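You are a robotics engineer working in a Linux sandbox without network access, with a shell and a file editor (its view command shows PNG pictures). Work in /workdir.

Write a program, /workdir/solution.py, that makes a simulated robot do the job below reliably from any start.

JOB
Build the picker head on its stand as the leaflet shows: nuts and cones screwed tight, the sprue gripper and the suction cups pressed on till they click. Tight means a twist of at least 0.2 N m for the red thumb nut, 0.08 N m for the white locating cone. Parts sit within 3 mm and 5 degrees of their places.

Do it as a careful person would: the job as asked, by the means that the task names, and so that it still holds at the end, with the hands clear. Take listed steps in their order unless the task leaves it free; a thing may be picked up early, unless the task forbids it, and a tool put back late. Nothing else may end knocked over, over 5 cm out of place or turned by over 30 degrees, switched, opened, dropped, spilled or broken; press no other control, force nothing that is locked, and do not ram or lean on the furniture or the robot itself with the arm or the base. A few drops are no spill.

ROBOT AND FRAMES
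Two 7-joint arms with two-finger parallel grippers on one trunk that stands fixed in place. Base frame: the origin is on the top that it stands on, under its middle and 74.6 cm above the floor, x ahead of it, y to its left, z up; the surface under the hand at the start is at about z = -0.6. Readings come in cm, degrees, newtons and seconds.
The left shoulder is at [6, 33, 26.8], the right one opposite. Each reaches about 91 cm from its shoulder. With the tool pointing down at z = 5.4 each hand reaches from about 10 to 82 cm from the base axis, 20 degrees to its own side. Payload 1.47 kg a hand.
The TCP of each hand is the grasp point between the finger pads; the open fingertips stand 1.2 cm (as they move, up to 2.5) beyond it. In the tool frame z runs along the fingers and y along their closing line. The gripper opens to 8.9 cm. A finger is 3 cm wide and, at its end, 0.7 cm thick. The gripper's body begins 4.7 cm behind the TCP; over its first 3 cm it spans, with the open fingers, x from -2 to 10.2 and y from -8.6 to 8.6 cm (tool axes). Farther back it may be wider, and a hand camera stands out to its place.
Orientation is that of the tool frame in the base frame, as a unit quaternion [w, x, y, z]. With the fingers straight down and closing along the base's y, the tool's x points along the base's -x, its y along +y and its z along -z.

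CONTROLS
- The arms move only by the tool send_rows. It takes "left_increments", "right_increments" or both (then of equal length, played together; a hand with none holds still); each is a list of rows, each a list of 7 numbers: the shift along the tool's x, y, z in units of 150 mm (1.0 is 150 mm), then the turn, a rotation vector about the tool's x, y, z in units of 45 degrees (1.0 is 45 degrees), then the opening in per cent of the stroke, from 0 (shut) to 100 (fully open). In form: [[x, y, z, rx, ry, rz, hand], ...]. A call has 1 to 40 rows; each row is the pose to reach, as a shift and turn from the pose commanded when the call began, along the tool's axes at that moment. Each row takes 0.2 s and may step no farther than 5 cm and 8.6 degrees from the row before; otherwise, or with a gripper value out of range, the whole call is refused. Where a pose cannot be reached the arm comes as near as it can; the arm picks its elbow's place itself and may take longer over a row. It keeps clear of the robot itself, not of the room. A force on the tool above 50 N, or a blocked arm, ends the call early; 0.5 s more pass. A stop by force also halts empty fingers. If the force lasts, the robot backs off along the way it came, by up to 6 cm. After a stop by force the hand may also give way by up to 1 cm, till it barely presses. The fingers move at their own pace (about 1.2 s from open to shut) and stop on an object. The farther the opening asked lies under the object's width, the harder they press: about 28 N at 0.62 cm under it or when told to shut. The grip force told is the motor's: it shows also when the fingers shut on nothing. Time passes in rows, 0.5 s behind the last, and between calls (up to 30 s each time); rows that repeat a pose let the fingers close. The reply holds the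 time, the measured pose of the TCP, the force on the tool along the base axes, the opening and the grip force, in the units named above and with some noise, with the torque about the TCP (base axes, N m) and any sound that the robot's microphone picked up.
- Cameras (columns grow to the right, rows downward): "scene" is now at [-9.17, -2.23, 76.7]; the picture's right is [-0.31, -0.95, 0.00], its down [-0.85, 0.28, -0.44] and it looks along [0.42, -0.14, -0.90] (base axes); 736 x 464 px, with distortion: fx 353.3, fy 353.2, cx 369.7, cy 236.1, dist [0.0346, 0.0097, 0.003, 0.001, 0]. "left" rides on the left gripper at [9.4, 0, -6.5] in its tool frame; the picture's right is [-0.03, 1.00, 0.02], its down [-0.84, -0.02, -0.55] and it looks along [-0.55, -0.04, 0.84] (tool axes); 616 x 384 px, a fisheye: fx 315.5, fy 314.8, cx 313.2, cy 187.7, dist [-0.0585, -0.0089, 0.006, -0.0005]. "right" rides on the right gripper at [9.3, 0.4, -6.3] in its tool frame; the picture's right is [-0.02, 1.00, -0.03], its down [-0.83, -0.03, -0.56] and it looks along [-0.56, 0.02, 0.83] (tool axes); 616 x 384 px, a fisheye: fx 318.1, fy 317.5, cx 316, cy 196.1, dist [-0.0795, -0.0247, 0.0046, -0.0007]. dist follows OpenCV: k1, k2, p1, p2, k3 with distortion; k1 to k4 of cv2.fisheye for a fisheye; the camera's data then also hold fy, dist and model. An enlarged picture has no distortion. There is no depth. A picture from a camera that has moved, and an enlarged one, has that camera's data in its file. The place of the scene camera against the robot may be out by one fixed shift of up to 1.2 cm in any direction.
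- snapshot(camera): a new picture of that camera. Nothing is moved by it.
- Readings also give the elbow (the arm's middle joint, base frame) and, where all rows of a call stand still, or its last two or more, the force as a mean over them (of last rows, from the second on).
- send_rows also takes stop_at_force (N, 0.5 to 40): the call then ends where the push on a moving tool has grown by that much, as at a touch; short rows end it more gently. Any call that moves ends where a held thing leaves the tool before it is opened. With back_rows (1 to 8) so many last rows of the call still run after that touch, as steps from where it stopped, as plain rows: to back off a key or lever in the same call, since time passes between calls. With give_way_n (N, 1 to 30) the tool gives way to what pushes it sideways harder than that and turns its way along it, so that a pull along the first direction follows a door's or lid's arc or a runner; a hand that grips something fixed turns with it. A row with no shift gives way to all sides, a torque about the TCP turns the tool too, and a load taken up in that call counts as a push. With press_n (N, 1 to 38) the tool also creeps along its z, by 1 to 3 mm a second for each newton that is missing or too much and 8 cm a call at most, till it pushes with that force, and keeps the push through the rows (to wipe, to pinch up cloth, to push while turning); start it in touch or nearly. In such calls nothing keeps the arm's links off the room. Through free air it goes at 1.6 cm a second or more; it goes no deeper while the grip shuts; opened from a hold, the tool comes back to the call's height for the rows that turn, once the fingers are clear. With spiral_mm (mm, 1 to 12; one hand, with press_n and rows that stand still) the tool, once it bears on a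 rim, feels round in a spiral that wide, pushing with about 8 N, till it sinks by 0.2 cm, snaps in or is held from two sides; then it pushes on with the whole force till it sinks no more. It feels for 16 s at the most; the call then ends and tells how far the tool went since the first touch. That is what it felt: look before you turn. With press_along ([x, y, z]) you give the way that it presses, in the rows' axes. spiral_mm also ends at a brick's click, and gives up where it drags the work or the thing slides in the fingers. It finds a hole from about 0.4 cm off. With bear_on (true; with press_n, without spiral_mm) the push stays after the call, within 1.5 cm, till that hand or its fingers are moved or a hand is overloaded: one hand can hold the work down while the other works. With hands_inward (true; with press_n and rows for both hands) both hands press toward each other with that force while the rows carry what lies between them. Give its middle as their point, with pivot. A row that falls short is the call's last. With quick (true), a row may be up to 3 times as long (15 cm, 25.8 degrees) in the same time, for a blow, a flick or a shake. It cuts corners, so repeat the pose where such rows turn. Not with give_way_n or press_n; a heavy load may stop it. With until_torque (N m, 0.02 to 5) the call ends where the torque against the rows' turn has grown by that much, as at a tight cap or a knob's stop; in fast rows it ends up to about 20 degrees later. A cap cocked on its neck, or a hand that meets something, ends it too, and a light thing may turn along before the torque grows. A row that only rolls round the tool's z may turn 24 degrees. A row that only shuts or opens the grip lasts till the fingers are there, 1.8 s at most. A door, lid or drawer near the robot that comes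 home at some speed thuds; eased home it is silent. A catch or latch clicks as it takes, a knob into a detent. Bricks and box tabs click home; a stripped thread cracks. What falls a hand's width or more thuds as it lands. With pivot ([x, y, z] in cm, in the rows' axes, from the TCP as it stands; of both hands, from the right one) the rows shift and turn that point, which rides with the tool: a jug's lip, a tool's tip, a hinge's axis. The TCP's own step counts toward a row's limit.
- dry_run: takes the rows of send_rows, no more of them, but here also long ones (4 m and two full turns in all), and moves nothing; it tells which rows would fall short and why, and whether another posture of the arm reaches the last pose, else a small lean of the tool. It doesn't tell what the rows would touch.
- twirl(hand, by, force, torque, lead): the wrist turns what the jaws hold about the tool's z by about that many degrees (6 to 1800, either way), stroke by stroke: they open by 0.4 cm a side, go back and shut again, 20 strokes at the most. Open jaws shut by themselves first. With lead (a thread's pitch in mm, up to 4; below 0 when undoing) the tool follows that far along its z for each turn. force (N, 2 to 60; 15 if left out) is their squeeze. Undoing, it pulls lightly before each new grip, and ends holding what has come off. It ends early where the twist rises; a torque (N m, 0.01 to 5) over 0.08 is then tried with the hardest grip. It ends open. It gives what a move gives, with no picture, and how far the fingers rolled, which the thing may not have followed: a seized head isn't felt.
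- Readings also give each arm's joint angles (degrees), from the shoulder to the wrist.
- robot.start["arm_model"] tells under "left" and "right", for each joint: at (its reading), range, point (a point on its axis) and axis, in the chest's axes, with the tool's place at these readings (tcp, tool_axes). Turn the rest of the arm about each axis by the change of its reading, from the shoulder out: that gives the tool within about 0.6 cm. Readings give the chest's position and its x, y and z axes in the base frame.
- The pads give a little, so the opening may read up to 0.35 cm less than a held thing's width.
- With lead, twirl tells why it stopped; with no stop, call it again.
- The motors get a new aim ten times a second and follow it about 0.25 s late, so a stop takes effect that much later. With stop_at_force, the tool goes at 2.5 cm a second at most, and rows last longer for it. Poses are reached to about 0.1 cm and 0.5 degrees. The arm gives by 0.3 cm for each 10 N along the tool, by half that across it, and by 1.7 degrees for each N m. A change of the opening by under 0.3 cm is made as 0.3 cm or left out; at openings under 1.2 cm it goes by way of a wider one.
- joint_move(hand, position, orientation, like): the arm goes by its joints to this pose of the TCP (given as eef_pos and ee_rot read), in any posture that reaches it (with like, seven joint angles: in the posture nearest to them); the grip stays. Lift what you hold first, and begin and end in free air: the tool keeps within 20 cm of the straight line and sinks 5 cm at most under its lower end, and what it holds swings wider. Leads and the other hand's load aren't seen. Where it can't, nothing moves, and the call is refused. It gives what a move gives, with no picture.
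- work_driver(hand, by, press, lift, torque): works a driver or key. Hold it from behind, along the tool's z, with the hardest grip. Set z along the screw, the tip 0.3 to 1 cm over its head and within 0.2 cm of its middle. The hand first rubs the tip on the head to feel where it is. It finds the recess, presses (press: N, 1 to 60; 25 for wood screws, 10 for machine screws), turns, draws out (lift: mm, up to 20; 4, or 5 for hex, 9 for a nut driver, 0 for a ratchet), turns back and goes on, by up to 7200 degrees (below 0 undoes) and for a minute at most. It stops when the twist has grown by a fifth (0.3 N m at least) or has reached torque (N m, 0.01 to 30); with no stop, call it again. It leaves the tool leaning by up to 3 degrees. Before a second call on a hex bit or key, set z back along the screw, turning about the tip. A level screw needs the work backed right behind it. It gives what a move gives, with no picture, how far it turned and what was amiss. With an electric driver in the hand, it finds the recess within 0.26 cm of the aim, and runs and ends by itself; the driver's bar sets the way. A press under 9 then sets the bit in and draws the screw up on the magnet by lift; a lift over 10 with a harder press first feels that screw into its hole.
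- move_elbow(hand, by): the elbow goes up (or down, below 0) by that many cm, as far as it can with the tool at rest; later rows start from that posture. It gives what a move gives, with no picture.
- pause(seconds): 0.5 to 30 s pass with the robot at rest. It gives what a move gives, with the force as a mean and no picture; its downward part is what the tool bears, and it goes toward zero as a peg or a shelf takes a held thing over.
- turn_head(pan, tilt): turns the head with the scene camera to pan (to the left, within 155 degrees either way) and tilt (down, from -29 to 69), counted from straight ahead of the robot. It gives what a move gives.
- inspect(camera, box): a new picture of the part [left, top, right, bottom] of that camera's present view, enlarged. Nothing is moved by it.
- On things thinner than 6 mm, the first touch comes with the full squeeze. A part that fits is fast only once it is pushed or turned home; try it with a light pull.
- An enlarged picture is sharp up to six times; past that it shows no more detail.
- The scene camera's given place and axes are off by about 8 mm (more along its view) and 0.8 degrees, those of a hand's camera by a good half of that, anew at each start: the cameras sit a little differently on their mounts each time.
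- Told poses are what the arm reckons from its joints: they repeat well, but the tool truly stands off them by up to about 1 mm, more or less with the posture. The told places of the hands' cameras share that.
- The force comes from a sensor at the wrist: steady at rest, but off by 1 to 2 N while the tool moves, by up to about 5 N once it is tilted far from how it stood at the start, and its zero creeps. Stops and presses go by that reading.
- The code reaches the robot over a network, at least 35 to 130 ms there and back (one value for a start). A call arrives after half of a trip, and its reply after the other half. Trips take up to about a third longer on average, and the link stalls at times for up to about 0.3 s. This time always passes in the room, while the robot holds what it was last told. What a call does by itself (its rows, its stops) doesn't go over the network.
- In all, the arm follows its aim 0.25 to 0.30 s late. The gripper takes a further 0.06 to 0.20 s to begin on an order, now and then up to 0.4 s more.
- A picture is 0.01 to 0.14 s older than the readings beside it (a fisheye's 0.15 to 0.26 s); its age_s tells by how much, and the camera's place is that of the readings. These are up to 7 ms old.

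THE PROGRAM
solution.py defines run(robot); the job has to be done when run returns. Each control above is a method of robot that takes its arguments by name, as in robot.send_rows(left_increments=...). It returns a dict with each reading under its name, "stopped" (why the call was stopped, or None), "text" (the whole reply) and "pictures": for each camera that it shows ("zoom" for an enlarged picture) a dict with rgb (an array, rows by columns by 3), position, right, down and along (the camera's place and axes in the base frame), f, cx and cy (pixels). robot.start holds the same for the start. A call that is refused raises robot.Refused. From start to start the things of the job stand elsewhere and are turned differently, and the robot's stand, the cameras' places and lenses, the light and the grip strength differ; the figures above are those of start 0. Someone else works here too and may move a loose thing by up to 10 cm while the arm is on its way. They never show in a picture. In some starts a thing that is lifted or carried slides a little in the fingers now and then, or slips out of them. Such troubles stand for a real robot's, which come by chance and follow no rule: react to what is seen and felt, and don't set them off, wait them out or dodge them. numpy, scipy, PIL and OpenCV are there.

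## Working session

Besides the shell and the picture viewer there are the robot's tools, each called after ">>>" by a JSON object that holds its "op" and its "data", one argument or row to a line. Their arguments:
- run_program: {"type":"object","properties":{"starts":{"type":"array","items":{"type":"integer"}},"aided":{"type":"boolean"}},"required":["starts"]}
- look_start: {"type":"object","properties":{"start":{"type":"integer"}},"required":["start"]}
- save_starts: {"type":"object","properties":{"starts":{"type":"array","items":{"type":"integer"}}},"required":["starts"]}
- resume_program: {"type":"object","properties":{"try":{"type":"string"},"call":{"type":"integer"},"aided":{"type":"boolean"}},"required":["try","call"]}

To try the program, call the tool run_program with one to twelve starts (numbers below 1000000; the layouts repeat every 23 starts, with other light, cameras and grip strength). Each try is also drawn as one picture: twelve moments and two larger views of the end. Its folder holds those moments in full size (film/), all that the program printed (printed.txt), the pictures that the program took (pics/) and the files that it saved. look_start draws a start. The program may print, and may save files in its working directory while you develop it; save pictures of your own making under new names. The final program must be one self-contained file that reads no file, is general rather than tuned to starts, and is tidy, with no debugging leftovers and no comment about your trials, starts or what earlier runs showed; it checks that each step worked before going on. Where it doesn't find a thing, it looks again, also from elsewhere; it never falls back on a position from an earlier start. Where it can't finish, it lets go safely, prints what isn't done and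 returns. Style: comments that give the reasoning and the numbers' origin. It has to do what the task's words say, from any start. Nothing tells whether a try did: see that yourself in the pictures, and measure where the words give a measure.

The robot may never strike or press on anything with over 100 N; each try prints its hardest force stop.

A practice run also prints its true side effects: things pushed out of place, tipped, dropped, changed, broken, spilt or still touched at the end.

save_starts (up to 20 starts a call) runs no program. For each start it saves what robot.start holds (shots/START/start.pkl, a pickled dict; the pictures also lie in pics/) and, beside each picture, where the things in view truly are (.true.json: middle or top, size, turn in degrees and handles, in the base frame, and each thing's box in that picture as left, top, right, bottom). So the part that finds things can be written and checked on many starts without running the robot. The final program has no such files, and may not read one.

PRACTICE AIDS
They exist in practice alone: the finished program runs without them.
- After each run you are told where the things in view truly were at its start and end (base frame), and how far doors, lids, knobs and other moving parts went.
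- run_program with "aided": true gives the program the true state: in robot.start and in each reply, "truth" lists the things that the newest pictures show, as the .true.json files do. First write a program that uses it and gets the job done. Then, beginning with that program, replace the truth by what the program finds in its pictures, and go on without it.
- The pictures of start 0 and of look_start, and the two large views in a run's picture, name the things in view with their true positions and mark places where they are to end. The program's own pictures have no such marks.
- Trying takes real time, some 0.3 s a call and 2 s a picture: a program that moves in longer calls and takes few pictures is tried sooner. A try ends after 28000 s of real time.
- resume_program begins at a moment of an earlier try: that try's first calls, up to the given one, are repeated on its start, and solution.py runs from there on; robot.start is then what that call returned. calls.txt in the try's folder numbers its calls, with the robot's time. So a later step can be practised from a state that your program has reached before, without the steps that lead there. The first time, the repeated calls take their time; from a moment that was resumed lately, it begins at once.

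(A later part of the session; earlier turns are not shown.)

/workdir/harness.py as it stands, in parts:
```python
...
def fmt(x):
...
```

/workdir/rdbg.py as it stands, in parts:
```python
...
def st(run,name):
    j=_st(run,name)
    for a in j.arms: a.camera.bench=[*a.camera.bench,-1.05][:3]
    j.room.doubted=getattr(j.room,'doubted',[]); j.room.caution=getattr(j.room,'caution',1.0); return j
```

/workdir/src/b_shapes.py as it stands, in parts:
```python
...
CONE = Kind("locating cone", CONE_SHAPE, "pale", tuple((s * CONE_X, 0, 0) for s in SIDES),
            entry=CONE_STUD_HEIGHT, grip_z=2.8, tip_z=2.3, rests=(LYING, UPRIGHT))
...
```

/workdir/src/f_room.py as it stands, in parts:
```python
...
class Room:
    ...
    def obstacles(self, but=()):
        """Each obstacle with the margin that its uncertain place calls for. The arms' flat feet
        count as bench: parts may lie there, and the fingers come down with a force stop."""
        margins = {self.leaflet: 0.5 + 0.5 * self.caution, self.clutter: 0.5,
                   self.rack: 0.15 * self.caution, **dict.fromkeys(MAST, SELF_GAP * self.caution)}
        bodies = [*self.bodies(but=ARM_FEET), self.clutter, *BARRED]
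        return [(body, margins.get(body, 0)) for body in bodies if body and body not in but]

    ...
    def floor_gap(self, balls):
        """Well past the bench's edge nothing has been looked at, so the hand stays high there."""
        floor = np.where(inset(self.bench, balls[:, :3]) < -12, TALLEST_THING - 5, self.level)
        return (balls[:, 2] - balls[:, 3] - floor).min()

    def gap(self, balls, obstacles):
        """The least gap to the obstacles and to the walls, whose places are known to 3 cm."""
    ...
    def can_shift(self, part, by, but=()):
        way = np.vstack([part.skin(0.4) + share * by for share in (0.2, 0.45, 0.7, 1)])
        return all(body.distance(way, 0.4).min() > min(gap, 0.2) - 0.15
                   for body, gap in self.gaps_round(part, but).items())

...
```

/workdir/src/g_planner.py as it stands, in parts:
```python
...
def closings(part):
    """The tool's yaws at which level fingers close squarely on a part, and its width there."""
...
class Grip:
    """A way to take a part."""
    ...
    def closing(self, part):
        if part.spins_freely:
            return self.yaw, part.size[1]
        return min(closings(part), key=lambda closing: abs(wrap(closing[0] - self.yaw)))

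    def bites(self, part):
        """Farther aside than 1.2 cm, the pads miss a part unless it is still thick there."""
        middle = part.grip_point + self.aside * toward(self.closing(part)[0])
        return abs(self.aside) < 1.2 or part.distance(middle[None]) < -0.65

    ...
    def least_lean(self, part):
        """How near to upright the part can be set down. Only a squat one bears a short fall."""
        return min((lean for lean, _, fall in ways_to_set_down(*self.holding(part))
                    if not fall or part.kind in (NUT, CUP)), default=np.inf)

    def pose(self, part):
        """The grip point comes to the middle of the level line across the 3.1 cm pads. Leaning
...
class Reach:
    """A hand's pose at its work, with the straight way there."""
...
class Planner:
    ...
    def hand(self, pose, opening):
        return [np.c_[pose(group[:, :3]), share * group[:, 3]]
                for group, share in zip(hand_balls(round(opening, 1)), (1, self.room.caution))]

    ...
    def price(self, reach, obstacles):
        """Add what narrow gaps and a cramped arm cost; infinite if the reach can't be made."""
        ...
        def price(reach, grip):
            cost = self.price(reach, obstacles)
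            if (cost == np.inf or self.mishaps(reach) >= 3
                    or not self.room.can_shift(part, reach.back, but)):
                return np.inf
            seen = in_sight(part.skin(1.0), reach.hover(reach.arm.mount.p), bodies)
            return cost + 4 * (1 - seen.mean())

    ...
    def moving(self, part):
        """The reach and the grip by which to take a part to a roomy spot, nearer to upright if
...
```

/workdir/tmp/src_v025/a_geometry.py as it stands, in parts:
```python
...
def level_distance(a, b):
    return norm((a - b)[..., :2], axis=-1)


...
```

```bash
cd /workdir && cat src/f_room.py src/d_arm.py
```

```text
# ---------------------------------------------------------------- the room

AMPLE = 2.0                  # a gap beyond this is as good as any
SELF_GAP = 0.5               # what the robot itself keeps between its links
LEAST_CAUTION = 0.1


class Room:
    """What is known of the robot's surroundings. The bench stands in a corner, with a wall
    along its far edge and one along its right end."""

    def __init__(self):
        self.level = TALLEST_THING            # until the bench has been looked over
        self.bench = self.stand = self.leaflet = self.rack = self.clutter = None
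        self.loose, self.built = [], []
        self.doubted = []                     # where parts seemed to lie but could not be had
        self.caution = 1.0                    # the share of the usual margins that is kept

    @property
    def scale(self):
        return self.stand.scale

    def fixtures(self):
        foot = self.stand and replace(self.stand, shape=STAND_FOOT)
        return [body for body in (self.stand, foot, self.rack, self.leaflet, *self.built) if body]

    def bodies(self, but=()):
        return [b for b in (*self.fixtures(), *self.loose, *ROBOT_BASE) if b not in but]

    def obstacles(self, but=()):
        """Each obstacle with the margin that its uncertain place calls for. The arms' flat feet
        count as bench: parts may lie there, and the fingers come down with a force stop."""
        margins = {self.leaflet: 0.5 + 0.5 * self.caution, self.clutter: 0.5,
                   self.rack: 0.15 * self.caution, **dict.fromkeys(MAST, SELF_GAP * self.caution)}
        bodies = [*self.bodies(but=ARM_FEET), self.clutter, *BARRED]
        return [(body, margins.get(body, 0)) for body in bodies if body and body not in but]

    def seat(self, kind, place):
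        """A part as it is to sit."""
        return Part(kind.shape, Pose(self.stand.pose.R, self.stand.point(place)), self.scale, kind)

    def next_seat(self, kind):
        return self.seat(kind, kind.seats[sum(part.kind is kind for part in self.built)])

    def floor_gap(self, balls):
        """Well past the bench's edge nothing has been looked at, so the hand stays high there."""
        floor = np.where(inset(self.bench, balls[:, :3]) < -12, TALLEST_THING - 5, self.level)
        return (balls[:, 2] - balls[:, 3] - floor).min()

    def gap(self, balls, obstacles):
        """The least gap to the obstacles and to the walls, whose places are known to 3 cm."""
        points, radii = balls[:, :3], balls[:, 3]
        local, half = self.bench.pose.local(points), self.bench.shape.half
        least = np.minimum(half[0] - local[:, 0], half[1] + local[:, 1]) - 3
        middle = points.mean(0)
        size = norm(points - middle, axis=1).max()
        for body, margin in obstacles:
            within = radii.max() + margin + AMPLE
            if norm(body.middle - middle) < body.radius + size + within:
                least = np.minimum(least, body.distance(points, within) - margin)
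        return min((least - radii).min(), AMPLE)

    def gaps_round(self, part, but=()):
        """The shapes have no holes, so what a part stands in overlaps it; that is left out."""
        skin = part.skin(0.4)
        gaps = {body: body.distance(skin, 0.4).min() for body in self.bodies([part, *but])}
        return {body: gap for body, gap in gaps.items() if gap > -0.2}

    def can_shift(self, part, by, but=()):
        way = np.vstack([part.skin(0.4) + share * by for share in (0.2, 0.45, 0.7, 1)])
        return all(body.distance(way, 0.4).min() > min(gap, 0.2) - 0.15
                   for body, gap in self.gaps_round(part, but).items())

    def map_fixtures(self, views):
        """Find what is no part. It stays where it is, so this is done once, from all the pictures
        taken while getting to know the bench."""
        self.leaflet = find_leaflet(views, self.bench, self.level) or self.leaflet
        self.rack = self.clutter = None
        self.rack = find_rack(self.chart(views), self.bench, self.scale, self.level, self.bodies())
        self.map_parts(views)
        self.map_clutter(views)

    def map_clutter(self, views):
        chart = bench_chart(views, self.bench, 1.0, self.fixtures() + self.loose)
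        for body in self.bodies(but=self.loose):
            chart.cross_out(body, 2)
        self.clutter = Clutter(chart, self.level, self.loose)

    def chart(self, views):
        chart = bench_chart(views, self.bench, 0.25, self.fixtures())
        for body in filter(None, (self.leaflet, self.rack)):
            chart.cross_out(body, 0.8)
        return chart

    def doubts(self, part):
        """Reasons to take a find for a mere patch of colour."""
        return (sum(level_distance(part.middle, place) < 2 for place in self.doubted)
                + all(norm(part.middle - foot.pose.p) > 60 for foot in ARM_FEET)
                + bool(self.clutter and self.clutter.distance(part.middle[None], 5) < 5))

    def map_parts(self, views):
        """Find the loose parts, large ones first: a small pattern also fits on a piece of a large
        thing. Gives the finds that are too unsure for the map."""
        self.loose, unsure, chart = [], [], self.chart(views)
        for kind in (RAIL, SPRUE, CONE, STEM, NUT, CUP):
            found, wanted, free = [], self.lacking(kind), chart.free.copy()
            # Glare or a bystander may have a part's colour, so the unsure ones get rivals.
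            while sum(sureness > 1 for sureness, _ in found) < wanted > len(found) - 3:
                sureness, part = pick_out(chart, kind, self.scale, self.level, self.bodies())
                if not part:
                    break
                found.append((sureness - 0.2 * self.doubts(part), part))
                chart.cross_out(part, 0.6)
            chart.free = free
            for sureness, part in sorted(found, key=lambda pair: -pair[0]):
                if sureness > 0.8 and self.lacking(kind):
                    self.loose.append(part)
                    chart.cross_out(part, 0.6)
                else:
                    unsure.append(part)
        return unsure

    def lacking(self, kind):
        return len(kind.seats) - sum(part.kind is kind for part in self.built + self.loose)

    def lies_on_the_work(self, part):
        skin = part.skin(0.4)
        skin = skin[skin[:, 2] > self.stand.pose.p[2] - 0.3]
        return any((body.distance(skin) < 0.4).any() for body in (self.stand, *self.built))

    def free_spots(self, arms, near):
        """Roomy places on the bench, best first: on the way from a point to the stand, and in
        easy reach of both arms, which is 27 to 59 cm. The rails will reach 11 cm from the stand's
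        middle, and near the bench's edge a part might roll off."""
        half = self.bench.shape.half - 7
        spots = self.bench.pose(lattice(*(spaced(-h, h, 2) for h in half[:2]), [0]).reshape(-1, 3))
        spots[:, 2] = self.level + 1
        space = np.min([body.distance(spots, 11) - margin for body, margin in self.obstacles()], 0)
        to_stand = level_distance(spots, self.stand.middle)
        space = np.minimum(space, to_stand - 11)
        cost = np.maximum(10 - space, 0) + (level_distance(spots, near) + to_stand) / 15
        cost += np.maximum(15 - inset(self.bench, spots), 0) / 2
        for arm in arms:
            cost += np.maximum(abs(level_distance(spots, arm.shoulder) - 43) - 16, 0) / 2
        cost += np.maximum(14 - spots[:, 0], 0)         # beside and behind the mast it is cramped
        found = []
        for k in np.argsort(cost):
            if len(found) < 14 and space[k] > 4 and all(norm(spots[k] - s) > 5 for s in found):
                found.append(spots[k])
        return [spot - Z for spot in found]
# ---------------------------------------------------------------- the arms

TOUCH = 4                    # a force stop: twice what the wrist's reading is off while it moves
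LIGHT_TOUCH = 3              # enough at a creep, where the reading is steadier
FLIPPED_FROM = 115           # the forearm's roll from which on the wrist counts as flipped over


def between(corners, step, degrees):
    """Poses along straight lines from the first corner (left out) through the others."""
    poses = []
    for a, b in zip(corners, corners[1:]):
        count = max(norm(b.p - a.p) / step, norm(turn_vector(a.R.T @ b.R)) / degrees, 1)
        poses += [a.towards(b, share) for share in np.linspace(0, 1, int(np.ceil(count)) + 1)[1:]]
    return poses


class Trouble(Exception):
    """A step did not go as planned. With `look_again`, things may lie elsewhere now."""

    def __init__(self, what, look_again=True):
        super().__init__(what)
        self.look_again = look_again


class NoRoom(Trouble):
    """No plan keeps the margins."""


class Link:
    """The line to the robot; it keeps the newest readings and counts the clicks heard."""

    def __init__(self, robot):
        self.robot, self.readings, self.clicks = robot, dict(robot.start), 0

    def __call__(self, control, **arguments):
        try:
            reply = getattr(self.robot, control)(**arguments)
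        except self.robot.Refused as refusal:
            raise Trouble(f"the robot refused: {refusal}", look_again=False) from refusal
        self.readings.update(reply)
        self.clicks += any(line.startswith("heard") and ("snap" in line or "click" in line)
                           for line in reply["text"].splitlines())
        return reply


class Arm:
    def __init__(self, link, name):
        self.link, self.name = link, name
        start = link.robot.start
        model, chest = start["arm_model"][name], np.array(start["chest position"])
        self.zero = np.array(model["at"])
        # Some degrees of each range are kept for the straight moves that follow a posture.
        self.limits = np.array(model["range"]) + np.outer([5, 3, 5, 1, 5, 5, 8], [1, -1])
        self.points, self.axes = np.array(model["point"]) + chest, unit(np.array(model["axis"]))
        self.tool = Pose(np.array(model["tool_axes"]).T, model["tcp"] + chest)
        upright, points, axes = self.forward(np.zeros(7))
        self.shoulder, self.senses = points[0], np.sign(axes.sum(1))
        self.links = points[3] - points[0], points[5] - points[3], upright.p - points[5]
        self.opening = FULL_OPENING
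        self.load = None                                  # the part held, in the tool's frame
        self.trail = []                                   # the postures that it has swung from
        self.balks = []                                   # the swings that have just fallen short
        self.inward = -np.sign(self.shoulder[1])          # the arms are mirror images
        self.camera = Camera()
        self.lens = View(start["pictures"][name], self.camera)
        self.mount = self.pose.inverse() @ self.lens.told

    def reading(self, what):
        return np.array(self.link.readings[f"{self.name}_{what}"], float)

    @property
    def pose(self):
        w, x, y, z = self.reading("ee_rot")
        return Pose(Rotation.from_quat([x, y, z, w]).as_matrix(), self.reading("eef_pos"))

    @property
    def joints(self):
        return self.reading("joint angles")

    @property
    def width(self):
        return float(self.reading("gripper_width"))

    def forward(self, joints):
        """The tool's pose, and a point and the direction of each joint's axis."""
        R, shift, points, axes = np.eye(3), np.zeros(3), [], []
        for point, axis, angle in zip(self.points, self.axes, joints - self.zero):
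            points.append(R @ point + shift)
            axes.append(R @ axis)
            R = R @ turn(axis, angle)
            shift = points[-1] - R @ point
        return Pose(R, shift) @ self.tool, np.array(points), np.array(axes)

    def balls(self, joints):
        """Balls that fill the arm: its column, its upper arm, its forearm and its wrist."""
        tool, points, axes = self.forward(joints)
        axes = axes * self.senses[:, None]
        shoulder, elbow, wrist = points[1::2]
        out, up, across, on = axes[1] * self.inward, axes[2], -axes[3] * self.inward, axes[4]

        def chain(radius, *corners):
            lines = [spaced(a, b, 4.1) for a, b in zip(corners, corners[1:])]
            return balls(np.vstack(lines), radius)

        return (chain(5, shoulder - 24 * Z, shoulder),
                chain(5.3, shoulder - out, shoulder + 8 * out, shoulder + 8 * out + 15 * up,
                      shoulder + 13 * up, shoulder + 22 * up),
                chain(4.9, elbow - 2 * across, elbow + 7 * across, wrist + 6 * across - 24 * on,
                      wrist - 20 * on, wrist - 10 * on),
                chain(4.2, wrist - 8 * on, wrist + 4 * axes[5], wrist - 4 * axes[5], wrist,
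                      tool(-25 * Z), tool(-17 * Z)))

    def posture(self, goal, flipped=False):
        """Joint angles for a pose with the elbow straight up and the wrist least bent, or None.

        Each angle of the last joint fixes the wrist's place and so the arm's triangle. The
        right one is where the forearm stands square to the axis of the sixth joint. The hand
        hangs 7.6 cm beyond the wrist, or, with the wrist `flipped` over, as far short of it.
        The forearm can't quite roll that half turn, so the whole arm then leans a little."""
        upper, fore, hand = self.links
        l1, l2 = norm(upper), norm(fore)
        if flipped:
            tilt = turn(toward(heading(goal.p - self.shoulder)), 9 * self.inward)
            goal = goal.turned(tilt.T, self.shoulder)

        def solve(q7):
            x6 = -np.cos(q7)[:, None] * goal.R[:, 0] + np.sin(q7)[:, None] * goal.R[:, 1]
            y6 = -np.sin(q7)[:, None] * goal.R[:, 0] - np.cos(q7)[:, None] * goal.R[:, 1]
            x, y, z = (goal.p - hand[2] * goal.axis - hand[0] * x6 - self.shoulder).T
            q1, slope = np.arctan2(y, x), np.arctan2(np.hypot(x, y), z)
            span = norm([x, y, z], axis=0)
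            c1, c2 = ((a * a + span ** 2 - b * b) / (2 * a * span) for a, b in ((l1, l2), (l2, l1)))
            q2 = slope - np.arccos(np.clip(c1, -1, 1)) - np.arctan2(upper[0], upper[2])
            lean = slope + np.arccos(np.clip(c2, -1, 1)) - np.arctan2(fore[0], fore[2])
            x4 = np.c_[np.cos(lean) * np.cos(q1), np.cos(lean) * np.sin(q1), -np.sin(lean)]
            z4 = np.c_[np.sin(lean) * np.cos(q1), np.sin(lean) * np.sin(q1), np.cos(lean)]
            q5 = np.arctan2(-(x4 * y6).sum(1), y6[:, 1] * np.cos(q1) - y6[:, 0] * np.sin(q1))
            q6 = np.arctan2(-(z4 * x6).sum(1), z4 @ goal.axis)
            joints = np.degrees([q1, q2, 0 * q1, lean - q2, q5, q6, q7]).T * self.senses
            return joints, (z4 * y6).sum(1), c1 < 0.995

        grid = np.linspace(-np.pi, np.pi, 91)
        skew = solve(grid)[1]
        k = np.flatnonzero(skew[:-1] * skew[1:] <= 0)
        roots = grid[k] + (grid[1] - grid[0]) * skew[k] / (skew[k] - skew[k + 1])
        joints, skew, reached = solve(roots)
        is_wanted = (abs(joints[:, 4]) > FLIPPED_FROM) == flipped
        joints = joints[reached & is_wanted & (abs(skew) < 0.02)]
        for angles in joints[:, :3] if flipped else ():
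            q1, q2, _ = angles * self.senses[:3]
            euler = Rotation.from_matrix(tilt @ turn(Z, q1) @ turn(Y, q2)).as_euler("ZYZ", True)
            angles[:] = wrap(euler * [1, -1, 1] + [180, 0, 180]) * self.senses[:3]
        joints = joints[((joints > self.limits[:, 0]) & (joints < self.limits[:, 1])).all(1)]
        return joints[abs(joints[:, 4]).argmin()] if len(joints) else None

    def postures(self, poses):
        """Postures for poses along one way, on which the wrist can't flip; or None."""
        for flipped in (False, True):
            found = list(itertools.takewhile(lambda joints: joints is not None,
                                             (self.posture(pose, flipped) for pose in poses)))
            if len(found) == len(poses):
                return found
        return None

    def perch(self, bearing, reach, height, yaw=0):
        """A pose with the fingers down, by its bearing and its reach from this arm's column.
        At yaw 0 the camera is on the far side, and the last joint in the middle of its range."""
        return Pose(pointing_down(bearing + 180 + yaw),
                    [*(self.shoulder + reach * toward(bearing))[:2], height])

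    def rows(self, poses):
        here, percent = self.pose.inverse(), 100 * self.opening / FULL_OPENING
        return [[*(by.p / 15).tolist(), *(turn_vector(by.R) / 45).tolist(), percent]
                for by in (here @ pose for pose in poses)]

    def send(self, rows, **options):
        return self.link("send_rows", **{f"{self.name}_increments": rows}, **options)

    def follow(self, corners, step=3.0, **options):
        """Through the poses in straight lines, `step` cm or 7 degrees a row at most. A row takes
        0.2 s and a stop comes 0.3 s late, so the tool runs on by one and a half steps."""
        poses = between([self.pose, *corners], step, 7)
        # 24 rows turn by less than half a turn, so a row's rotation vector is never in doubt.
        for k in range(0, len(poses), 24):
            reply = self.send(self.rows(poses[k:k + 24]), **options)
            if reply["stopped"]:
                break
        return reply

    def slide(self, goal, step=2.0, **options):
        return self.follow([goal], step, **options)

    def stay(self, count=1, **options):
        return self.send([[0.0] * 6 + [100 * self.opening / FULL_OPENING]] * count, **options)

    def set_opening(self, opening):
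        self.opening = float(np.clip(opening, 0, FULL_OPENING))
        return self.stay()

    def is_gripping(self):
        """Empty fingers reach the opening asked and stop pressing; even a soft cup takes 5 N.
        Rubber may spring back for a moment, so slack fingers get time to close again."""
        for _ in range(3):
            if self.reading("grasp_force") > 2:
                return True
            self.stay(2)
        return False

    def bear_down(self, most):
        """Push by about 2 N more at each step; tells whether it came to a click or to that force.
        The loaded arm also gives sideways, by 2 mm for each 10 N. That would tip the work, so
        each step steers it back."""
        start, clicks, rows = self.pose, self.link.clicks, []
        for _ in range(36):
            rows += self.rows([Pose(start.R, [*start.p[:2], self.pose.p[2] - 0.15])])
            if self.send(rows[-1:])["stopped"]:
                return self.link.clicks > clicks
            is_done = self.link.clicks > clicks or self.reading("contact_force")[2] > most
            if is_done or self.pose.p[2] < start.p[2] - 1:
                break
        # Rows count from the pose commanded, not from the one reached: all steps are taken back.
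        back = -np.sum(rows, 0)[:6]
        self.send([[*(share * back).tolist(), rows[0][6]] for share in (0.3, 0.6, 1)])
        return is_done

    def swing(self, joints):
        """Straight through the joints' space, in legs so short that the robot takes no detour.
        Rows would let the elbow drift, so they serve only where a leg is refused."""
        start = self.joints
        self.trail.append(start)
        self.balks.append(joints - start)
        count = int(abs(joints - start)[:6].max() / 45) + 1
        for leg in np.linspace(start, joints, 6 * count + 1)[1:].reshape(count, 6, 7):
            poses = [self.forward(step)[0] for step in leg]
            x, y, z, w = Rotation.from_matrix(poses[-1].R).as_quat().tolist()
            try:
                reply = self.link("joint_move", hand=self.name, position=poses[-1].p.tolist(),
                                  orientation=[w, x, y, z], like=leg[-1].tolist())
            except Trouble:
                reply = self.follow(poses)
            self.check_arrival(reply, poses[-1])
        self.balks = []

    def glide(self, goal, step=2.0):
        """A straight move through free air."""
        self.check_arrival(self.slide(goal, step), goal)

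    def check_arrival(self, reply, goal):
        self.check_grip()
        if reply["stopped"] or norm(self.pose.p - goal.p) > 1:
            raise Trouble(f"the {self.name} arm was held up", look_again=bool(reply["stopped"]))

    def check_grip(self):
        if self.load and not self.is_gripping():
            name, self.load = self.load.kind.name, None
            raise Trouble(f"the {name} left the fingers")

    def can_follow(self, corners):
        """The robot's own word on a straight way, by its model of itself."""
        rows = self.rows(between([self.pose, *corners], 3, 20))
        reply = self.link("dry_run", **{f"{self.name}_increments": rows})
        return "would fall short" not in reply["text"]

    def picture(self, point=None, radius=None):
        """A picture from this hand, enlarged to a ball about a point if one is given."""
        if point is None:
            return self.link("snapshot", camera=self.name)["pictures"][self.name]
        local = (self.pose @ self.mount @ self.camera.fix).local(point)
        half = np.clip(self.lens.focal[0] * np.arctan(radius / norm(local)), 40, 190)
        middle = np.clip(self.lens.pixels(local), half, self.lens.size - half)
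        box = np.r_[middle - half, middle + half].astype(int).tolist()
        return self.link("inspect", camera=self.name, box=box)["pictures"]["zoom"]
```

```bash
cd /workdir && cat src/b_shapes.py; cat tmp/y2.py tmp/y3.py rdbg.py
```

```text
# --------------------------------------------------------------- the parts
# Sizes are in cm, measured from enlarged pictures. The whole kit shares one
# scale factor, which is measured on the stand.

PLATE_HEIGHT = 4.4           # the stand's plate over the bench; its top is the stand's z = 0
RAIL_Y, CONE_X, DOWEL_X, STEM_X = 4.8, 4.4, 3.6, 7.4
STUD_HEIGHT, CONE_STUD_HEIGHT, DOWEL_HEIGHT = 3.95, 1.2, 1.0
SIDES = (-1, 1)


def pin(radius, height, at, count):
    return Lathe([(radius, 0), (radius, height - 0.09), (radius - 0.09, height)], at, count, [0, 2])


PLATE = Box(11.2, 12.4, -1.4, 0, counts=(30, 30, 3))
STAND = Shape([PLATE,
               *(pin(0.39, STUD_HEIGHT, (0, s * RAIL_Y), 24) for s in SIDES),
               *(pin(0.3, CONE_STUD_HEIGHT, (s * CONE_X, 0), 16) for s in SIDES),
               *(pin(0.295, DOWEL_HEIGHT, (s * DOWEL_X, t * RAIL_Y), 16)
                 for s in SIDES for t in SIDES)],
              [Pocket(2.1, 2.7, 0)])
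STAND_FOOT = Shape([Box(12.2, 13.3, -PLATE_HEIGHT, -3.6), Box(11.2, 12.4, -3.6, -1.4)])


def rails_at(*ys, on=None):
    holes = [(0, 0.43), *((s * x, r) for x, r in ((DOWEL_X, 0.325), (STEM_X, 0.53)) for s in SIDES)]
    solids = [Box(17.6, 2.2, 0, 2, (0, y), (30, 6, 4)) for y in ys]
    marks = [Hole((x, y, z), r) for x, r in holes for y in ys for z in (0, 2)]
    return Shape([*on.solids, *solids], [*on.marks, *marks]) if on else Shape(solids, marks)


RAIL_SHAPE, STAND_WITH_RAILS = rails_at(0), rails_at(-RAIL_Y, RAIL_Y, on=STAND)
NUT_SHAPE = Shape([Lathe([(0.8, 0), (0.8, 0.52), (1.26, 0.52), (1.26, 1.6)], count=48,
                         rims=[0, 2, 3])], [Hole((0, 0, z), 0.43, 40) for z in (0, 1.6)])
CONE_SHAPE = Shape([Lathe([(1, 0), (1, 3.8), (0.8, 3.8), (0.8, 4.8), (0.2, 6.6)], count=48,
                          rims=[0, 1, 4])], [Hole((0, 0, 0), 0.33)])
SPRUE_SHAPE = Shape([Box(2, 2.6, 0, 4.6, counts=(10, 14, 20)),
                     *(Box(0.9, 0.6, 4.6, 7, (0, s * 0.7), (4, 3, 8)) for s in SIDES)])
STEM_SHAPE = Shape([Lathe([(0.5, 0), (0.5, 2.4), (0.85, 2.4), (0.85, 3.74), (0.81, 3.78),
                           (0.35, 3.78), (0.35, 4.5), (0.255, 4.7)], count=40,
                          rims=[0, 2, 4, 5, 7])])
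CUP_SHAPE = Shape([Lathe([(0.95, 0), (0.95, 0.9), (1.2, 1.17), (0.97, 1.45), (1.2, 1.75),
                          (0.97, 2.0), (1.3, 2.43)], count=56, rims=[0, 2, 4, 6])])
RACK_SHAPE = Shape([Box(17, 4, 0, 2.8, counts=(30, 8, 4))])
LEAFLET_SHAPE = Shape([Tent(43.5, 20, 27.5)])
TALLEST_THING = 30           # the leaflet at its largest


@dataclass(frozen=True, eq=False)
class Kind:
    """A kind of part. Its z points up as it is mounted; the fingers close along its y."""
    name: str
    shape: Shape
    colour: str
    seats: tuple                 # places of its origin, in the stand's frame
    entry: float                 # its height over the seat where it first meets its mate
    grip_z: float                # the height on it of the middle of the grip
    tip_z: float                 # and of the fingertips, in a grip from above
    rests: tuple                 # the ways it can lie, as turns from upright; the steadiest first

    @property
    def is_round(self):
        return isinstance(self.shape.solids[0], Lathe)


def corner_seats(z):
    return tuple((s * STEM_X, t * RAIL_Y, z) for s in SIDES for t in SIDES)


UPRIGHT, LYING, UPSIDE_DOWN = (turn(Y, lean) for lean in (0, 90, 180))
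RAIL = Kind("rail", RAIL_SHAPE, "pale", tuple((0, s * RAIL_Y, 0) for s in SIDES),
            entry=STUD_HEIGHT, grip_z=1.2, tip_z=0.5, rests=(UPRIGHT, turn(X, 90)))
NUT = Kind("thumb nut", NUT_SHAPE, "red", tuple((0, s * RAIL_Y, 2) for s in SIDES),
           entry=STUD_HEIGHT - 2, grip_z=1.0, tip_z=0.42, rests=(UPRIGHT, LYING, UPSIDE_DOWN))
CONE = Kind("locating cone", CONE_SHAPE, "pale", tuple((s * CONE_X, 0, 0) for s in SIDES),
            entry=CONE_STUD_HEIGHT, grip_z=2.8, tip_z=2.3, rests=(LYING, UPRIGHT))
SPRUE = Kind("sprue gripper", SPRUE_SHAPE, "brass", ((0, 0, -0.9),),
             entry=0.9, grip_z=3.2, tip_z=3.0, rests=(LYING, UPRIGHT, LYING @ turn(Z, 90)))
STEM = Kind("cup stem", STEM_SHAPE, "brass", corner_seats(-0.4),
            entry=2.4, grip_z=3.1, tip_z=2.65, rests=(UPRIGHT, turn(Y, 86)))
CUP = Kind("suction cup", CUP_SHAPE, "blue", corner_seats(3.4),
           entry=0.9, grip_z=1.4, tip_z=0.5, rests=(UPRIGHT, turn(Y, 85), UPSIDE_DOWN))
KINDS = (RAIL, NUT, CONE, SPRUE, STEM, CUP)          # in the leaflet's order

# The twist asked (N m), half as much again as the job's since the wrist also feels rubbing,
# and the thread's pitch (mm).
TIGHT = {NUT: (0.3, 1.25), CONE: (0.14, 1.0)}
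CLICKING = (SPRUE, CUP)
# Lower than this over its seat, a part has found its way: between `entry` and its thread or catch.
SLIDES_TO = {RAIL: 0.35, NUT: 1.15, CONE: 0.75, SPRUE: 0.8, STEM: 0.4, CUP: 0.5}


@dataclass(eq=False)
class Part(Body):
    kind: Kind = None

    @property
    def grip_point(self):
        return self.point(Z * self.kind.grip_z)

    @property
    def size(self):
        return 2 * self.scale * self.shape.half

    @property
    def lean(self):
        return angle_between(self.pose.axis, Z)

    @property
    def spins_freely(self):
        """Whether it stands so straight that the fingers may close on it from any side."""
        return self.kind.is_round and self.size[2] * norm(self.pose.axis[:2]) < 0.8

    @cached_property
    def bottom(self):
        return self.skin(0.4)[:, 2].min()

    @property
    def upward(self):
        """The direction that will point up once it has come to rest, by the least tipping."""
        spins = [180 - heading(self.pose.R[2])] if self.kind.is_round else [0, 180]
        return max((self.pose.R @ (rest @ turn(Z, spin))[2]
                    for rest in self.kind.rests for spin in spins), key=lambda up: up[2])

    def swung(self, degrees, axis=Z):
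        """Turned about the middle of its main piece, the one that bears its colour."""
        about = self.point(self.shape.solids[0].middle)
        return self.at(self.pose.turned(turn(axis, degrees), about))

    def settled(self, level):
        return self.at(self.pose.turned(turn_onto(self.upward, Z), self.middle)).resting_on(level)


# --------------------------------------------------------------- the robot
# Sizes that the robot's description leaves out are measured from pictures.

def fixed(*solids, pose=Pose()):
    return Body(Shape(solids), pose)


MAST = [fixed(Lathe([(5.4, -1), (5.4, 5.5), (4, 7.5)]), Box(21.2, 5.4, 7.5, 10.3, (-2.4, 0))),
        fixed(Box(2.4, 2.4, 0, 60), Box(14, 14, 60, 76), pose=Pose(turn(Y, -12), 9 * Z))]
ARM_FOOT = Shape([Box(16.4, 13, -1, 0)])
ARM_FEET = [Body(ARM_FOOT, Pose(p=(6, 33 * s, 0))) for s in SIDES]
FLANGES_AND_PLUGS = [fixed(Lathe([(6.3, 0), (6.3, 1.2)]), Box(7, 7, 0, 6, (-7.5, 0)),
                           pose=foot.pose) for foot in ARM_FEET]
ROBOT_BASE = [*MAST, *ARM_FEET, *FLANGES_AND_PLUGS]
# The robot counts the space over its flanges as its body, and keeps the hands 7 mm from it.
BARRED = [fixed(Lathe([(7, -1), (7, 10)]), pose=foot.pose) for foot in ARM_FEET]

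FULL_OPENING = 8.9
SQUEEZE = 1.0                # so far under its width, a hard part gets 28 N and a rubber cup 10 N


def fingertip(opening):
    """The tips ride on 5.5 cm links: 1.2 cm past the TCP when open, 2.5 at most."""
    return np.sqrt(5.5 ** 2 - (opening / 2 - 0.85) ** 2) - 2.97


def finger_shape(opening):
    tip, gap = fingertip(opening), opening / 2
    knuckle = 4.3 + 0.49 * opening + 0.7 * (opening > 1)
    pieces = [(3.1, gap, gap + 0.68, tip - 4, tip),          # pad
              (1.7, gap, gap + 1.25, tip - 4, tip - 1),      # its backing
              (2.9, gap, gap + 1.7, -4.7, tip - 4),          # hinge
              (1.4, gap, (gap + knuckle) / 2 + 0.8, -4.7, tip - 5),
              (1.4, gap, min(knuckle, 8.6), -8.5, tip - 6)]
    return Shape([Box(width, y1 - y0, z0, z1, (0, s * (y0 + y1) / 2))
                  for width, y0, y1, z0, z1 in pieces for s in SIDES])


PALM = Shape([Box(4.4, 10.2, -7, -4.7, (0.2, 0)), Box(7.6, 10.2, -15, -7, (0.1, 0)),
              Box(2.6, 3.4, -12.1, -8.1, (-4.4, 0)),             # plug
              Box(3.6, 3, -10, -5.9, (9.2, 0.2)),                # camera
              Box(6, 1.6, -14.5, -8.5, (6.6, 0.2))])             # its stalk


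def balls(points, radius):
    return np.c_[points, np.full(len(points), radius)]


@lru_cache(maxsize=None)
def hand_balls(opening):
    """Points on the fingers and on the rest of the hand, each with the gap that it must keep.
    The fingers are placed after a close look, to about 1 mm, so that 1.4 mm will do for them."""
    fingers = finger_shape(min(opening, FULL_OPENING)).solids
    return (np.vstack([balls(solid.skin(0.55), 0.14) for solid in fingers[:4]]),
            np.vstack([*(balls(solid.skin(1.3), 0.6) for solid in fingers[4:]),
                       balls(PALM.skin(1.6), 0.7)]))
exec(open('/workdir/rdbg.py').read())
j=st('026_start20','f8')
room,pl=j.room,j.planner
seat=room.next_seat(STEM); t=time.time()
r=pl.mounting(j.arms,seat); print(fmt(r),time.time()-t); a=r.arm
Q=a.postures([r.hover,r.pose]); print(fmt(Q),[why(j,a,q,r.opening) for q in Q],fmt(a.joints),fmt(j.arms[0].joints))
j=st('026_start22','f0'); room,pl=j.room,j.planner
c=[p for p in room.loose if p.kind is CONE][1]; t=time.time(); print(fmt(c),fmt(pl.moving(c)),time.time()-t)
exec(open('/workdir/rdbg.py').read())
j=st('026_start22','f0'); room,pl=j.room,j.planner; a=j.arms[0]
c=[p for p in room.loose if p.kind is CONE][1]; print(fmt(c),fmt(c.pose.axis),fmt(c.grip_point),closings(c)); room.loose.remove(c)
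for yaw,w in closings(c):
  for pitch in (0,27,-27,-35,40):
    for aside in (0,1.2,-1.2) if w<3 else (0,):
        g=Grip(yaw,pitch,aside); P=g.pose(c); q=a.posture(P)
        if q is not None: print(f'{yaw:.0f}',pitch,aside,[re.sub(r'body@|y0.0k1.000','',x) for x in why(j,a,q,w+.6) if float(x.split(':')[-1])<0])
"""exec this: real (unmocked) code + st, records, decode, zoom, wide_views, readings, why, fmt"""
__name__='__main__'
import sys,os,glob,copy; ARGS=sys.argv[1:]; sys.argv[1:]=[]
os.environ['OMP_NUM_THREADS']=os.environ['OPENBLAS_NUM_THREADS']='1'
exec(open('/workdir/dev.py').read()); os.makedirs('/workdir/tmp/mock/98',exist_ok=True); os.chdir('/workdir/tmp/mock/98')
exec(compile(open('/workdir/harness.py').read(),'/workdir/harness.py','exec')); os.chdir('/workdir')
exec(open('/workdir/dbg.py').read())
def records(run):
    f=open(run+'/rec.pkl','rb')
    while True:
        try: yield pickle.load(f)
        except EOFError: return
def decode(r): return {**r,'pictures':{k:{**p,'rgb':cv2.imdecode(p['rgb'],-1)} for k,p in r['pictures'].items()}}
def zooms(j,run,Ns):
    n=-1;rd={};out=[];keep=j.link.readings
    for c,a,r in records('/workdir/runs/'+run):
        if isinstance(r,str): continue
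        n+=1; rd={**rd,**r}
        if n in Ns and c in('inspect','snapshot'):
            j.link.readings=rd; v=j.view(list(decode(r)['pictures'].values())[0],j.arms[a['camera']=='right'].camera); v.truth=r.get('truth'); v.n=n; v.rd={k:x for k,x in rd.items() if k!='pictures'}; out.append(v)
        if n>=max(Ns): break
    j.link.readings=keep; return out
def first_fill(run): return int([l for l in open(f'/workdir/runs/{run}/log.txt') if l.startswith('=== FILL')][0].split()[-1])
NAMES={'rail':RAIL,'nut':NUT,'cone':CONE,'gripper':SPRUE,'stem':STEM,'cup':CUP}
_st=st
def st(run,name):
    j=_st(run,name)
    for a in j.arms: a.camera.bench=[*a.camera.bench,-1.05][:3]
    j.room.doubted=getattr(j.room,'doubted',[]); j.room.caution=getattr(j.room,'caution',1.0); return j
```

```bash
cd /workdir && mkdir -p tmp/src_v028 && cp src/* tmp/src_v028/ && cat dbg.py && cat > tmp/y5.py <<'EOF'
exec(open('/workdir/rdbg.py').read())
j=st('026_start22','f0'); room,pl=j.room,j.planner
c=[p for p in room.loose if p.kind is CONE][1]; print(fmt(c),fmt(c.pose.axis),fmt(c.grip_point),closings(c), fmt(room.stand), room.level, c.bottom)
print([fmt(p) for p in room.loose if level_distance(p.middle,c.middle)<15])
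obs=room.obstacles([c])
rng=np.random.default_rng(1)
from collections import Counter
for caution in (1,0.1):
  room.caution=caution; obs=room.obstacles([c]); res=[]; t=time.time()
  for v in rng.uniform([0,-37,-2.5,0,-15],[360,62,2.5,.8,15],(3000,5)):
    g=Grip(*v)
    if not g.bites(c): continue
    P=g.pose(c); w=g.closing(c)[1]
    f,p=pl.hand(P,w+.6)
    m=min(room.floor_gap(np.vstack([f,p])),room.gap(f,obs),room.gap(p,obs))
    res.append((m,g.closing(c)[0],*v[1:]))
  res.sort(reverse=True); print(caution,time.time()-t,sum(r[0]>0 for r in res),len(res))
  for r in res[:12]:
    g=Grip(*r[1:]); P=g.pose(c); w=g.closing(c)[1]
    print(np.round(r,2),[[round(pl.price(Reach(a,P,7*b,w+.6),obs),1) for b in (Z,-P.axis)] for a in j.arms],[room.can_shift(c,7*b) for b in (Z,-P.axis)],g.least_lean(c))
EOF
python3 tmp/y5.py
```

```text
import sys
def use(run):
    sys.argv[1:]=[run]; exec(open('/workdir/replay.py').read(),globals())
def st(run,name):
    import os
    p=f'/workdir/runs/{run}/{name}.gz'; return load_state(p if os.path.exists(p) else f'/workdir/runs/{run}/replay/{name}.gz')
def why(j,arm,q,opening=None,load=None):
    pl=j.planner; o=pl.other(arm); T=arm.forward(q)[0]; f,p=pl.hand(T,opening or arm.opening); g=arm.balls(q); G=dict(fing=f,palm=p,up=g[1],fore=g[2],wrist=g[3]); out=[]
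    if load: G['load']=balls(load.moved(T).skin(.6),0)
    for n,b in G.items():
        for ob,m in j.room.obstacles():
            v=j.room.gap(b,[(ob,m)])
            if v<1.5 and v<j.room.gap(b,[]): out.append(f"{n}-{'clutter' if isinstance(ob,Clutter) else fmt(ob)}:{v:.1f}")
        for w,v in dict(wall=j.room.gap(b,[]),floor=j.room.floor_gap(b),other=ball_gap(b,pl.whole_arm(o,o.joints))).items():
            if v<1.5: out.append(f'{n}-{w}:{v:.1f}')
        if n in('fing','palm','load'):
            for w,x in zip(('col','up','fore'),g):
                if ball_gap(b,x)<1.5: out.append(f'{n}-{w}:{ball_gap(b,x):.1f}')
    return out
def wide_views(j,run,upto=1e9,frm=0):
    """Fisheye views of a run, with the job's cameras."""
    out=[];n=-1;rd={};keep=j.link.readings
    for c,a,r in records('/workdir/runs/'+run):
        if isinstance(r,str): continue
        n+=1; rd={**rd,**r}
        if n>upto: break
        if c=='snapshot' and a['camera']!='scene' and n>=frm:
            j.link.readings=rd; v=j.view(decode(r)['pictures'][a['camera']],j.arms[a['camera']=='right'].camera); v.n=n; v.truth=r.get('truth'); out.append(v)
    j.link.readings=keep; return out
def readings(run,upto):
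    n=-1;rd={}
    for c,a,r in records('/workdir/runs/'+run):
        if isinstance(r,str): continue
        n+=1; rd={**rd,**r}
        if n>=upto: return rd
cone@[13.04 -25.63 0.09]/90 [0.93 0.37 0.00] [12.58 -25.81 0.09] [(np.float64(-158.52815808050315), np.float64(1.960674192433344)), (np.float64(21.471841919496867), np.float64(1.960674192433344)), (np.float64(-68.52815808050313), np.float64(6.470224835030034)), (np.float64(111.47184191949687), np.float64(6.470224835030034))] body@[28.07 -22.80 3.43]y86.9k0.980 -0.8853640128653901 -0.8855552719751535
['cone@[13.04 -25.63 0.09]/90']
1 3.9023184776306152 18 2045
[ 0.39 21.47 21.69  1.97  0.68 -3.63] [[inf, inf], [inf, inf]] [True, True] 90
[  0.36  21.47  25.42   1.38   0.7  -11.26] [[inf, inf], [inf, np.float64(4.4)]] [True, True] 90
[ 0.35 21.47 21.68  1.55  0.65 -3.28] [[inf, inf], [inf, inf]] [True, True] 90
[ 0.34 21.47 23.13  1.1   0.73  5.21] [[inf, inf], [inf, inf]] [True, True] 90
[ 0.26 21.47 24.55  2.15  0.75 -8.22] [[inf, inf], [inf, inf]] [True, True] 90
[ 0.21 21.47 26.24  0.61  0.16 -2.33] [[inf, inf], [inf, inf]] [True, True] 90
[ 0.19 21.47 22.35  1.31  0.54  3.69] [[inf, inf], [inf, inf]] [True, True] 90
[ 0.19 21.47 24.46  1.59  0.47  0.88] [[inf, inf], [inf, inf]] [True, True] 90
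[ 0.19 21.47 20.45  1.39  0.31 -9.57] [[inf, inf], [inf, inf]] [True, True] 90
[ 0.16 21.47 28.71  0.97  0.36  0.77] [[inf, inf], [inf, inf]] [True, True] 90
[  0.16  21.47  32.62   0.54   0.19 -13.  ] [[np.float64(4.0), np.float64(4.0)], [np.float64(4.4), np.float64(4.4)]] [True, True] 90
[  0.14  21.47  19.     1.11   0.55 -14.78] [[inf, inf], [inf, inf]] [True, True] 90
0.1 3.7929646968841553 102 2037
[ 0.54 21.47 29.21  1.17  0.67  2.65] [[inf, inf], [inf, inf]] [True, True] 90
[ 0.48 21.47 26.98  1.49  0.62  3.92] [[inf, inf], [inf, inf]] [True, True] 90
[ 0.46 21.47 20.05  1.52  0.7  -7.05] [[inf, inf], [inf, inf]] [True, True] 90
[   0.38 -158.53   -2.74   -1.99    0.53   -6.65] [[np.float64(1.7), np.float64(1.7)], [inf, inf]] [True, True] 90
[  0.35  21.47  25.07   1.56   0.7  -11.44] [[np.float64(0.8), np.float64(0.8)], [np.float64(2.2), np.float64(2.2)]] [True, True] 90
[   0.35 -158.53  -12.36   -1.14    0.56    1.27] [[np.float64(1.8), np.float64(1.8)], [inf, inf]] [True, True] 90
[ 0.35 21.47 21.86  0.85  0.43  2.6 ] [[inf, inf], [inf, inf]] [True, True] 90
[  0.34  21.47  33.1    1.17   0.78 -13.13] [[np.float64(1.2), np.float64(1.2)], [np.float64(2.2), np.float64(2.2)]] [True, True] 90
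[ 0.33 21.47 18.03  1.7   0.8  10.04] [[inf, inf], [inf, inf]] [True, True] 90
[ 0.33 21.47 23.36  1.37  0.47  7.7 ] [[inf, inf], [inf, inf]] [True, True] 90
[  0.33  21.47  30.55   1.04   0.6  -10.78] [[np.float64(1.4), np.float64(1.4)], [np.float64(2.6), np.float64(2.6)]] [True, True] 90
[ 0.33 21.47 22.72  1.2   0.53  9.63] [[inf, inf], [inf, inf]] [True, True] 90
```

```bash
cd /workdir && cat > tmp/y6.py <<'EOF'
exec(open('/workdir/rdbg.py').read())
j=st('026_start22','f0'); room,pl=j.room,j.planner
c=[p for p in room.loose if p.kind is CONE][1]
for caution in (1,.7,.4,0.1):
  for rep in range(2):
    room.caution=caution; t=time.time(); m=pl.moving(c); print(caution,m and (m[0].arm.name,round(m[0].cost,1),m[1].closing(c),fmt(m[1]),m[1].least_lean(c)),round(time.time()-t,1))
EOF
python3 tmp/y6.py; sed -n 300,320p src/h_job.py
```

```text
1 None 16.6
1 ('left', np.float64(7.8), (np.float64(-158.52815808050315), np.float64(1.960674192433344)), 'G(220,-7,-1.4540291475909095)', 90) 16.8
0.7 ('right', np.float64(9.3), (np.float64(21.471841919496867), np.float64(1.960674192433344)), 'G(34,29,0.6725951352555795)', 90) 16.9
0.7 ('left', np.float64(6.6), (np.float64(-158.52815808050315), np.float64(1.960674192433344)), 'G(225,-9,-1.528803933089116)', 90) 16.2
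0.4 ('left', np.float64(7.0), (np.float64(-158.52815808050315), np.float64(1.960674192433344)), 'G(167,-23,-1.8722073216460822)', 0) 2.9
0.4 ('left', np.float64(3.7), (np.float64(-158.52815808050315), np.float64(1.960674192433344)), 'G(-159,-15,-0.36)', 90) 3.9
0.1 ('left', np.float64(6.0), (np.float64(-158.52815808050315), np.float64(1.960674192433344)), 'G(194,-23,-1.6513095289086188)', 0) 2.8
0.1 ('left', np.float64(5.3), (np.float64(-158.52815808050315), np.float64(1.960674192433344)), 'G(223,-22,-1.8991998679868871)', 0) 2.9
        room.loose.remove(seen)
        self.back_off(arm, reach.back)

    def measure_load(self, arm):
        """See how the part lies in the fingers. They squeeze a cup oval, unless by its ends."""
        tool = arm.pose
        part = arm.load.moved(tool)
        view = self.look(arm, part.middle, 1.15 * part.radius + 0.9)
        arm.check_grip()
        if part.kind is CUP and abs(arm.load.pose.axis[1]) < 0.7:
            across = unit(np.cross(tool.R[:, 1], part.pose.axis))
            axes = np.c_[across, np.cross(part.pose.axis, across), part.pose.axis]
            part = replace(part, pose=Pose(axes, part.pose.p), shape=Flattened(
                CUP_SHAPE, arm.width / (2 * part.scale * CUP_SHAPE.half[1])))
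        arm.load = arm.load.at(tool.inverse() @ fit_held(view, part, tool.R).pose)

    def put_down(self, arm):
        """Set the held part on a roomy spot, upright if the grip allows it."""
        room, name = self.room, arm.load.kind.name
        width = arm.opening + SQUEEZE
        reach = self.planner.putting(arm, arm.load, width, arm.pose.p)
```

```bash
cd /workdir && cat mkres.py x10.py main.py && python3 mkres.py 026_start22 f0 && cat res.py | cut -c1-200 | head -30 && cat build.sh
```

```text
"""mkres.py RUN STATE -> res.py with the state embedded; resumed(robot) gives the job; default run() builds on"""
import sys,base64
b=base64.b64encode(open(f'/workdir/runs/{sys.argv[1]}/{sys.argv[2]}.gz','rb').read()).decode()
open('/workdir/res.py','w').write(f'''import base64
STATE="{b}"
def resumed(robot):
    global JOB
    open('state.gz','wb').write(base64.b64decode(STATE)); JOB=job=load_state('state.gz',robot); job.link.readings.update(robot.start); record('start',{{}},{{**job.link.readings,'pictures':{{}}}}); return job
def run(robot):
    job=resumed(robot)
    try:
        for kind in [k for k in KINDS for _ in k.seats][len(job.room.built):{sys.argv[3] if len(sys.argv)>3 else 99}]:
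            seat=job.room.next_seat(kind); job.fill(seat); job.room.built.append(seat); job.room.caution=1.0
        print('built'); job.persist(job.withdraw)
    except Enough: print('too many troubles')
    except Exception: print(traceback.format_exc()[-900:])
''')
print(len(b))
def _r2(self,t,_prev=Job.recover):
    if sum('can be taken' in str(x) or 'out of reach' in str(x) for x in TROUBLES+[t])>=2: raise Enough
    return _prev(self,t)
Job.recover=_r2
trace(Hands,'look_along_bench','survey','approach','go_to_any',nargs=1)
trace(Job,'calibrate','feel_plate','update_map','locate','pick','measure_load','put_down','move_aside','clear_the_stand','insert','screw_tight','press_home','inspect_seat','make_ready','recover','seek_near','nudge')
trace(Planner,'direct','moving','nudging',enter=False)
trace(Planner,'route',enter=False,nargs=1)
trace(None,'find_stand','find_leaflet','find_bench','adjust_cameras',enter=False,nargs=0)
_fit=fit_body; FITS=open('fits.pkl','wb')
def fit_body(views,body,*a,**k):
    r=_fit(views,body,*a,**k); who=sys._getframe(1).f_code.co_name
    if len(views)==1: v=views[0]; pickle.dump(dict(n=NCALL[0],who=who,kind=getattr(body,'kind',None) and body.kind.name,R=r[0].pose.R,p=r[0].pose.p,k=r[0].scale,share=r[1],cam=(v.camera.fix.R,v.camera.fix.p,v.camera.white,v.camera.bench),stand=JOB.room.stand and (JOB.room.stand.pose.R,JOB.room.stand.pose.p),level=JOB.room.level),FITS); FITS.flush()
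    if len(views)==1: say('~',who,fmt(r[0]),'moved',fmt(r[0].middle-body.middle),fmt(turn_vector(r[0].pose.R@body.pose.R.T)),'share',fmt(r[1]))
    return r
_map=Room.map_parts
def _m(self,*a): r=_map(self,*a); say('MAP',fmt(self.loose),'rack',fmt(self.rack),'level',fmt(self.level),'unsure',fmt(r)); return r
Room.map_parts=_m
_fill=Job.fill
def _f(self,seat,*a):
    say('=== FILL',len(self.room.built),fmt(seat),'call',NCALL[0]); dump_state(self,f'{OUT}/f{len(self.room.built)}.gz'); return _fill(self,seat,*a)
Job.fill=_f
class Enough(BaseException): pass
_recover=Job.recover; TROUBLES=[]; MAXT=16
def _r(self,t):
    TROUBLES.append(t)
    if len(TROUBLES)>MAXT: raise Enough
    return _recover(self,t)
Job.recover=_r
_init=Job.__init__
def _i(self,robot): globals()['JOB']=self; _init(self,robot)
Job.__init__=_i
_run=run
def run(robot):
    record('start',{},robot.start)
    try: _run(robot)
    except Enough: print('too many troubles')
    except Exception: say(traceback.format_exc()); print('EXC',traceback.format_exc()[-700:])
2910792
import base64
STATE="H4sICDmlPGsE/2YwAMS9eXhkWXnmqdwzlZtSin29EaF9VygU+75d7fueUiolZWRKmcqlJCVVBRgKbMCAbDCksQHbzXR7eIa2m7ab8Tz2zLSlh26vDcZL99O2Z8aDwS63B2zjpqG94nnf79xQZhVVhhr/MfGcvHnuuWvcuBG/+77fd45eOv3Dd1tq5HVwavjhx
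def resumed(robot):
    global JOB
    open('state.gz','wb').write(base64.b64decode(STATE)); JOB=job=load_state('state.gz',robot); job.link.readings.update(robot.start); record('start',{},{**job.link.readings,'pictures':{}}); return jo
def run(robot):
    job=resumed(robot)
    try:
        for kind in [k for k in KINDS for _ in k.seats][len(job.room.built):99]:
            seat=job.room.next_seat(kind); job.fill(seat); job.room.built.append(seat); job.room.caution=1.0
        print('built'); job.persist(job.withdraw)
    except Enough: print('too many troubles')
    except Exception: print(traceback.format_exc()[-900:])
#!/bin/bash
cd /workdir; python3 - "$@" <<'P'
import glob,sys
open('solution.py','w').write('\n\n\n'.join(open(f).read().strip('\n') for f in sorted(glob.glob('src/*.py'))+sys.argv[1:])+'\n')
P
python3 -m py_compile solution.py; wc -l solution.py
```

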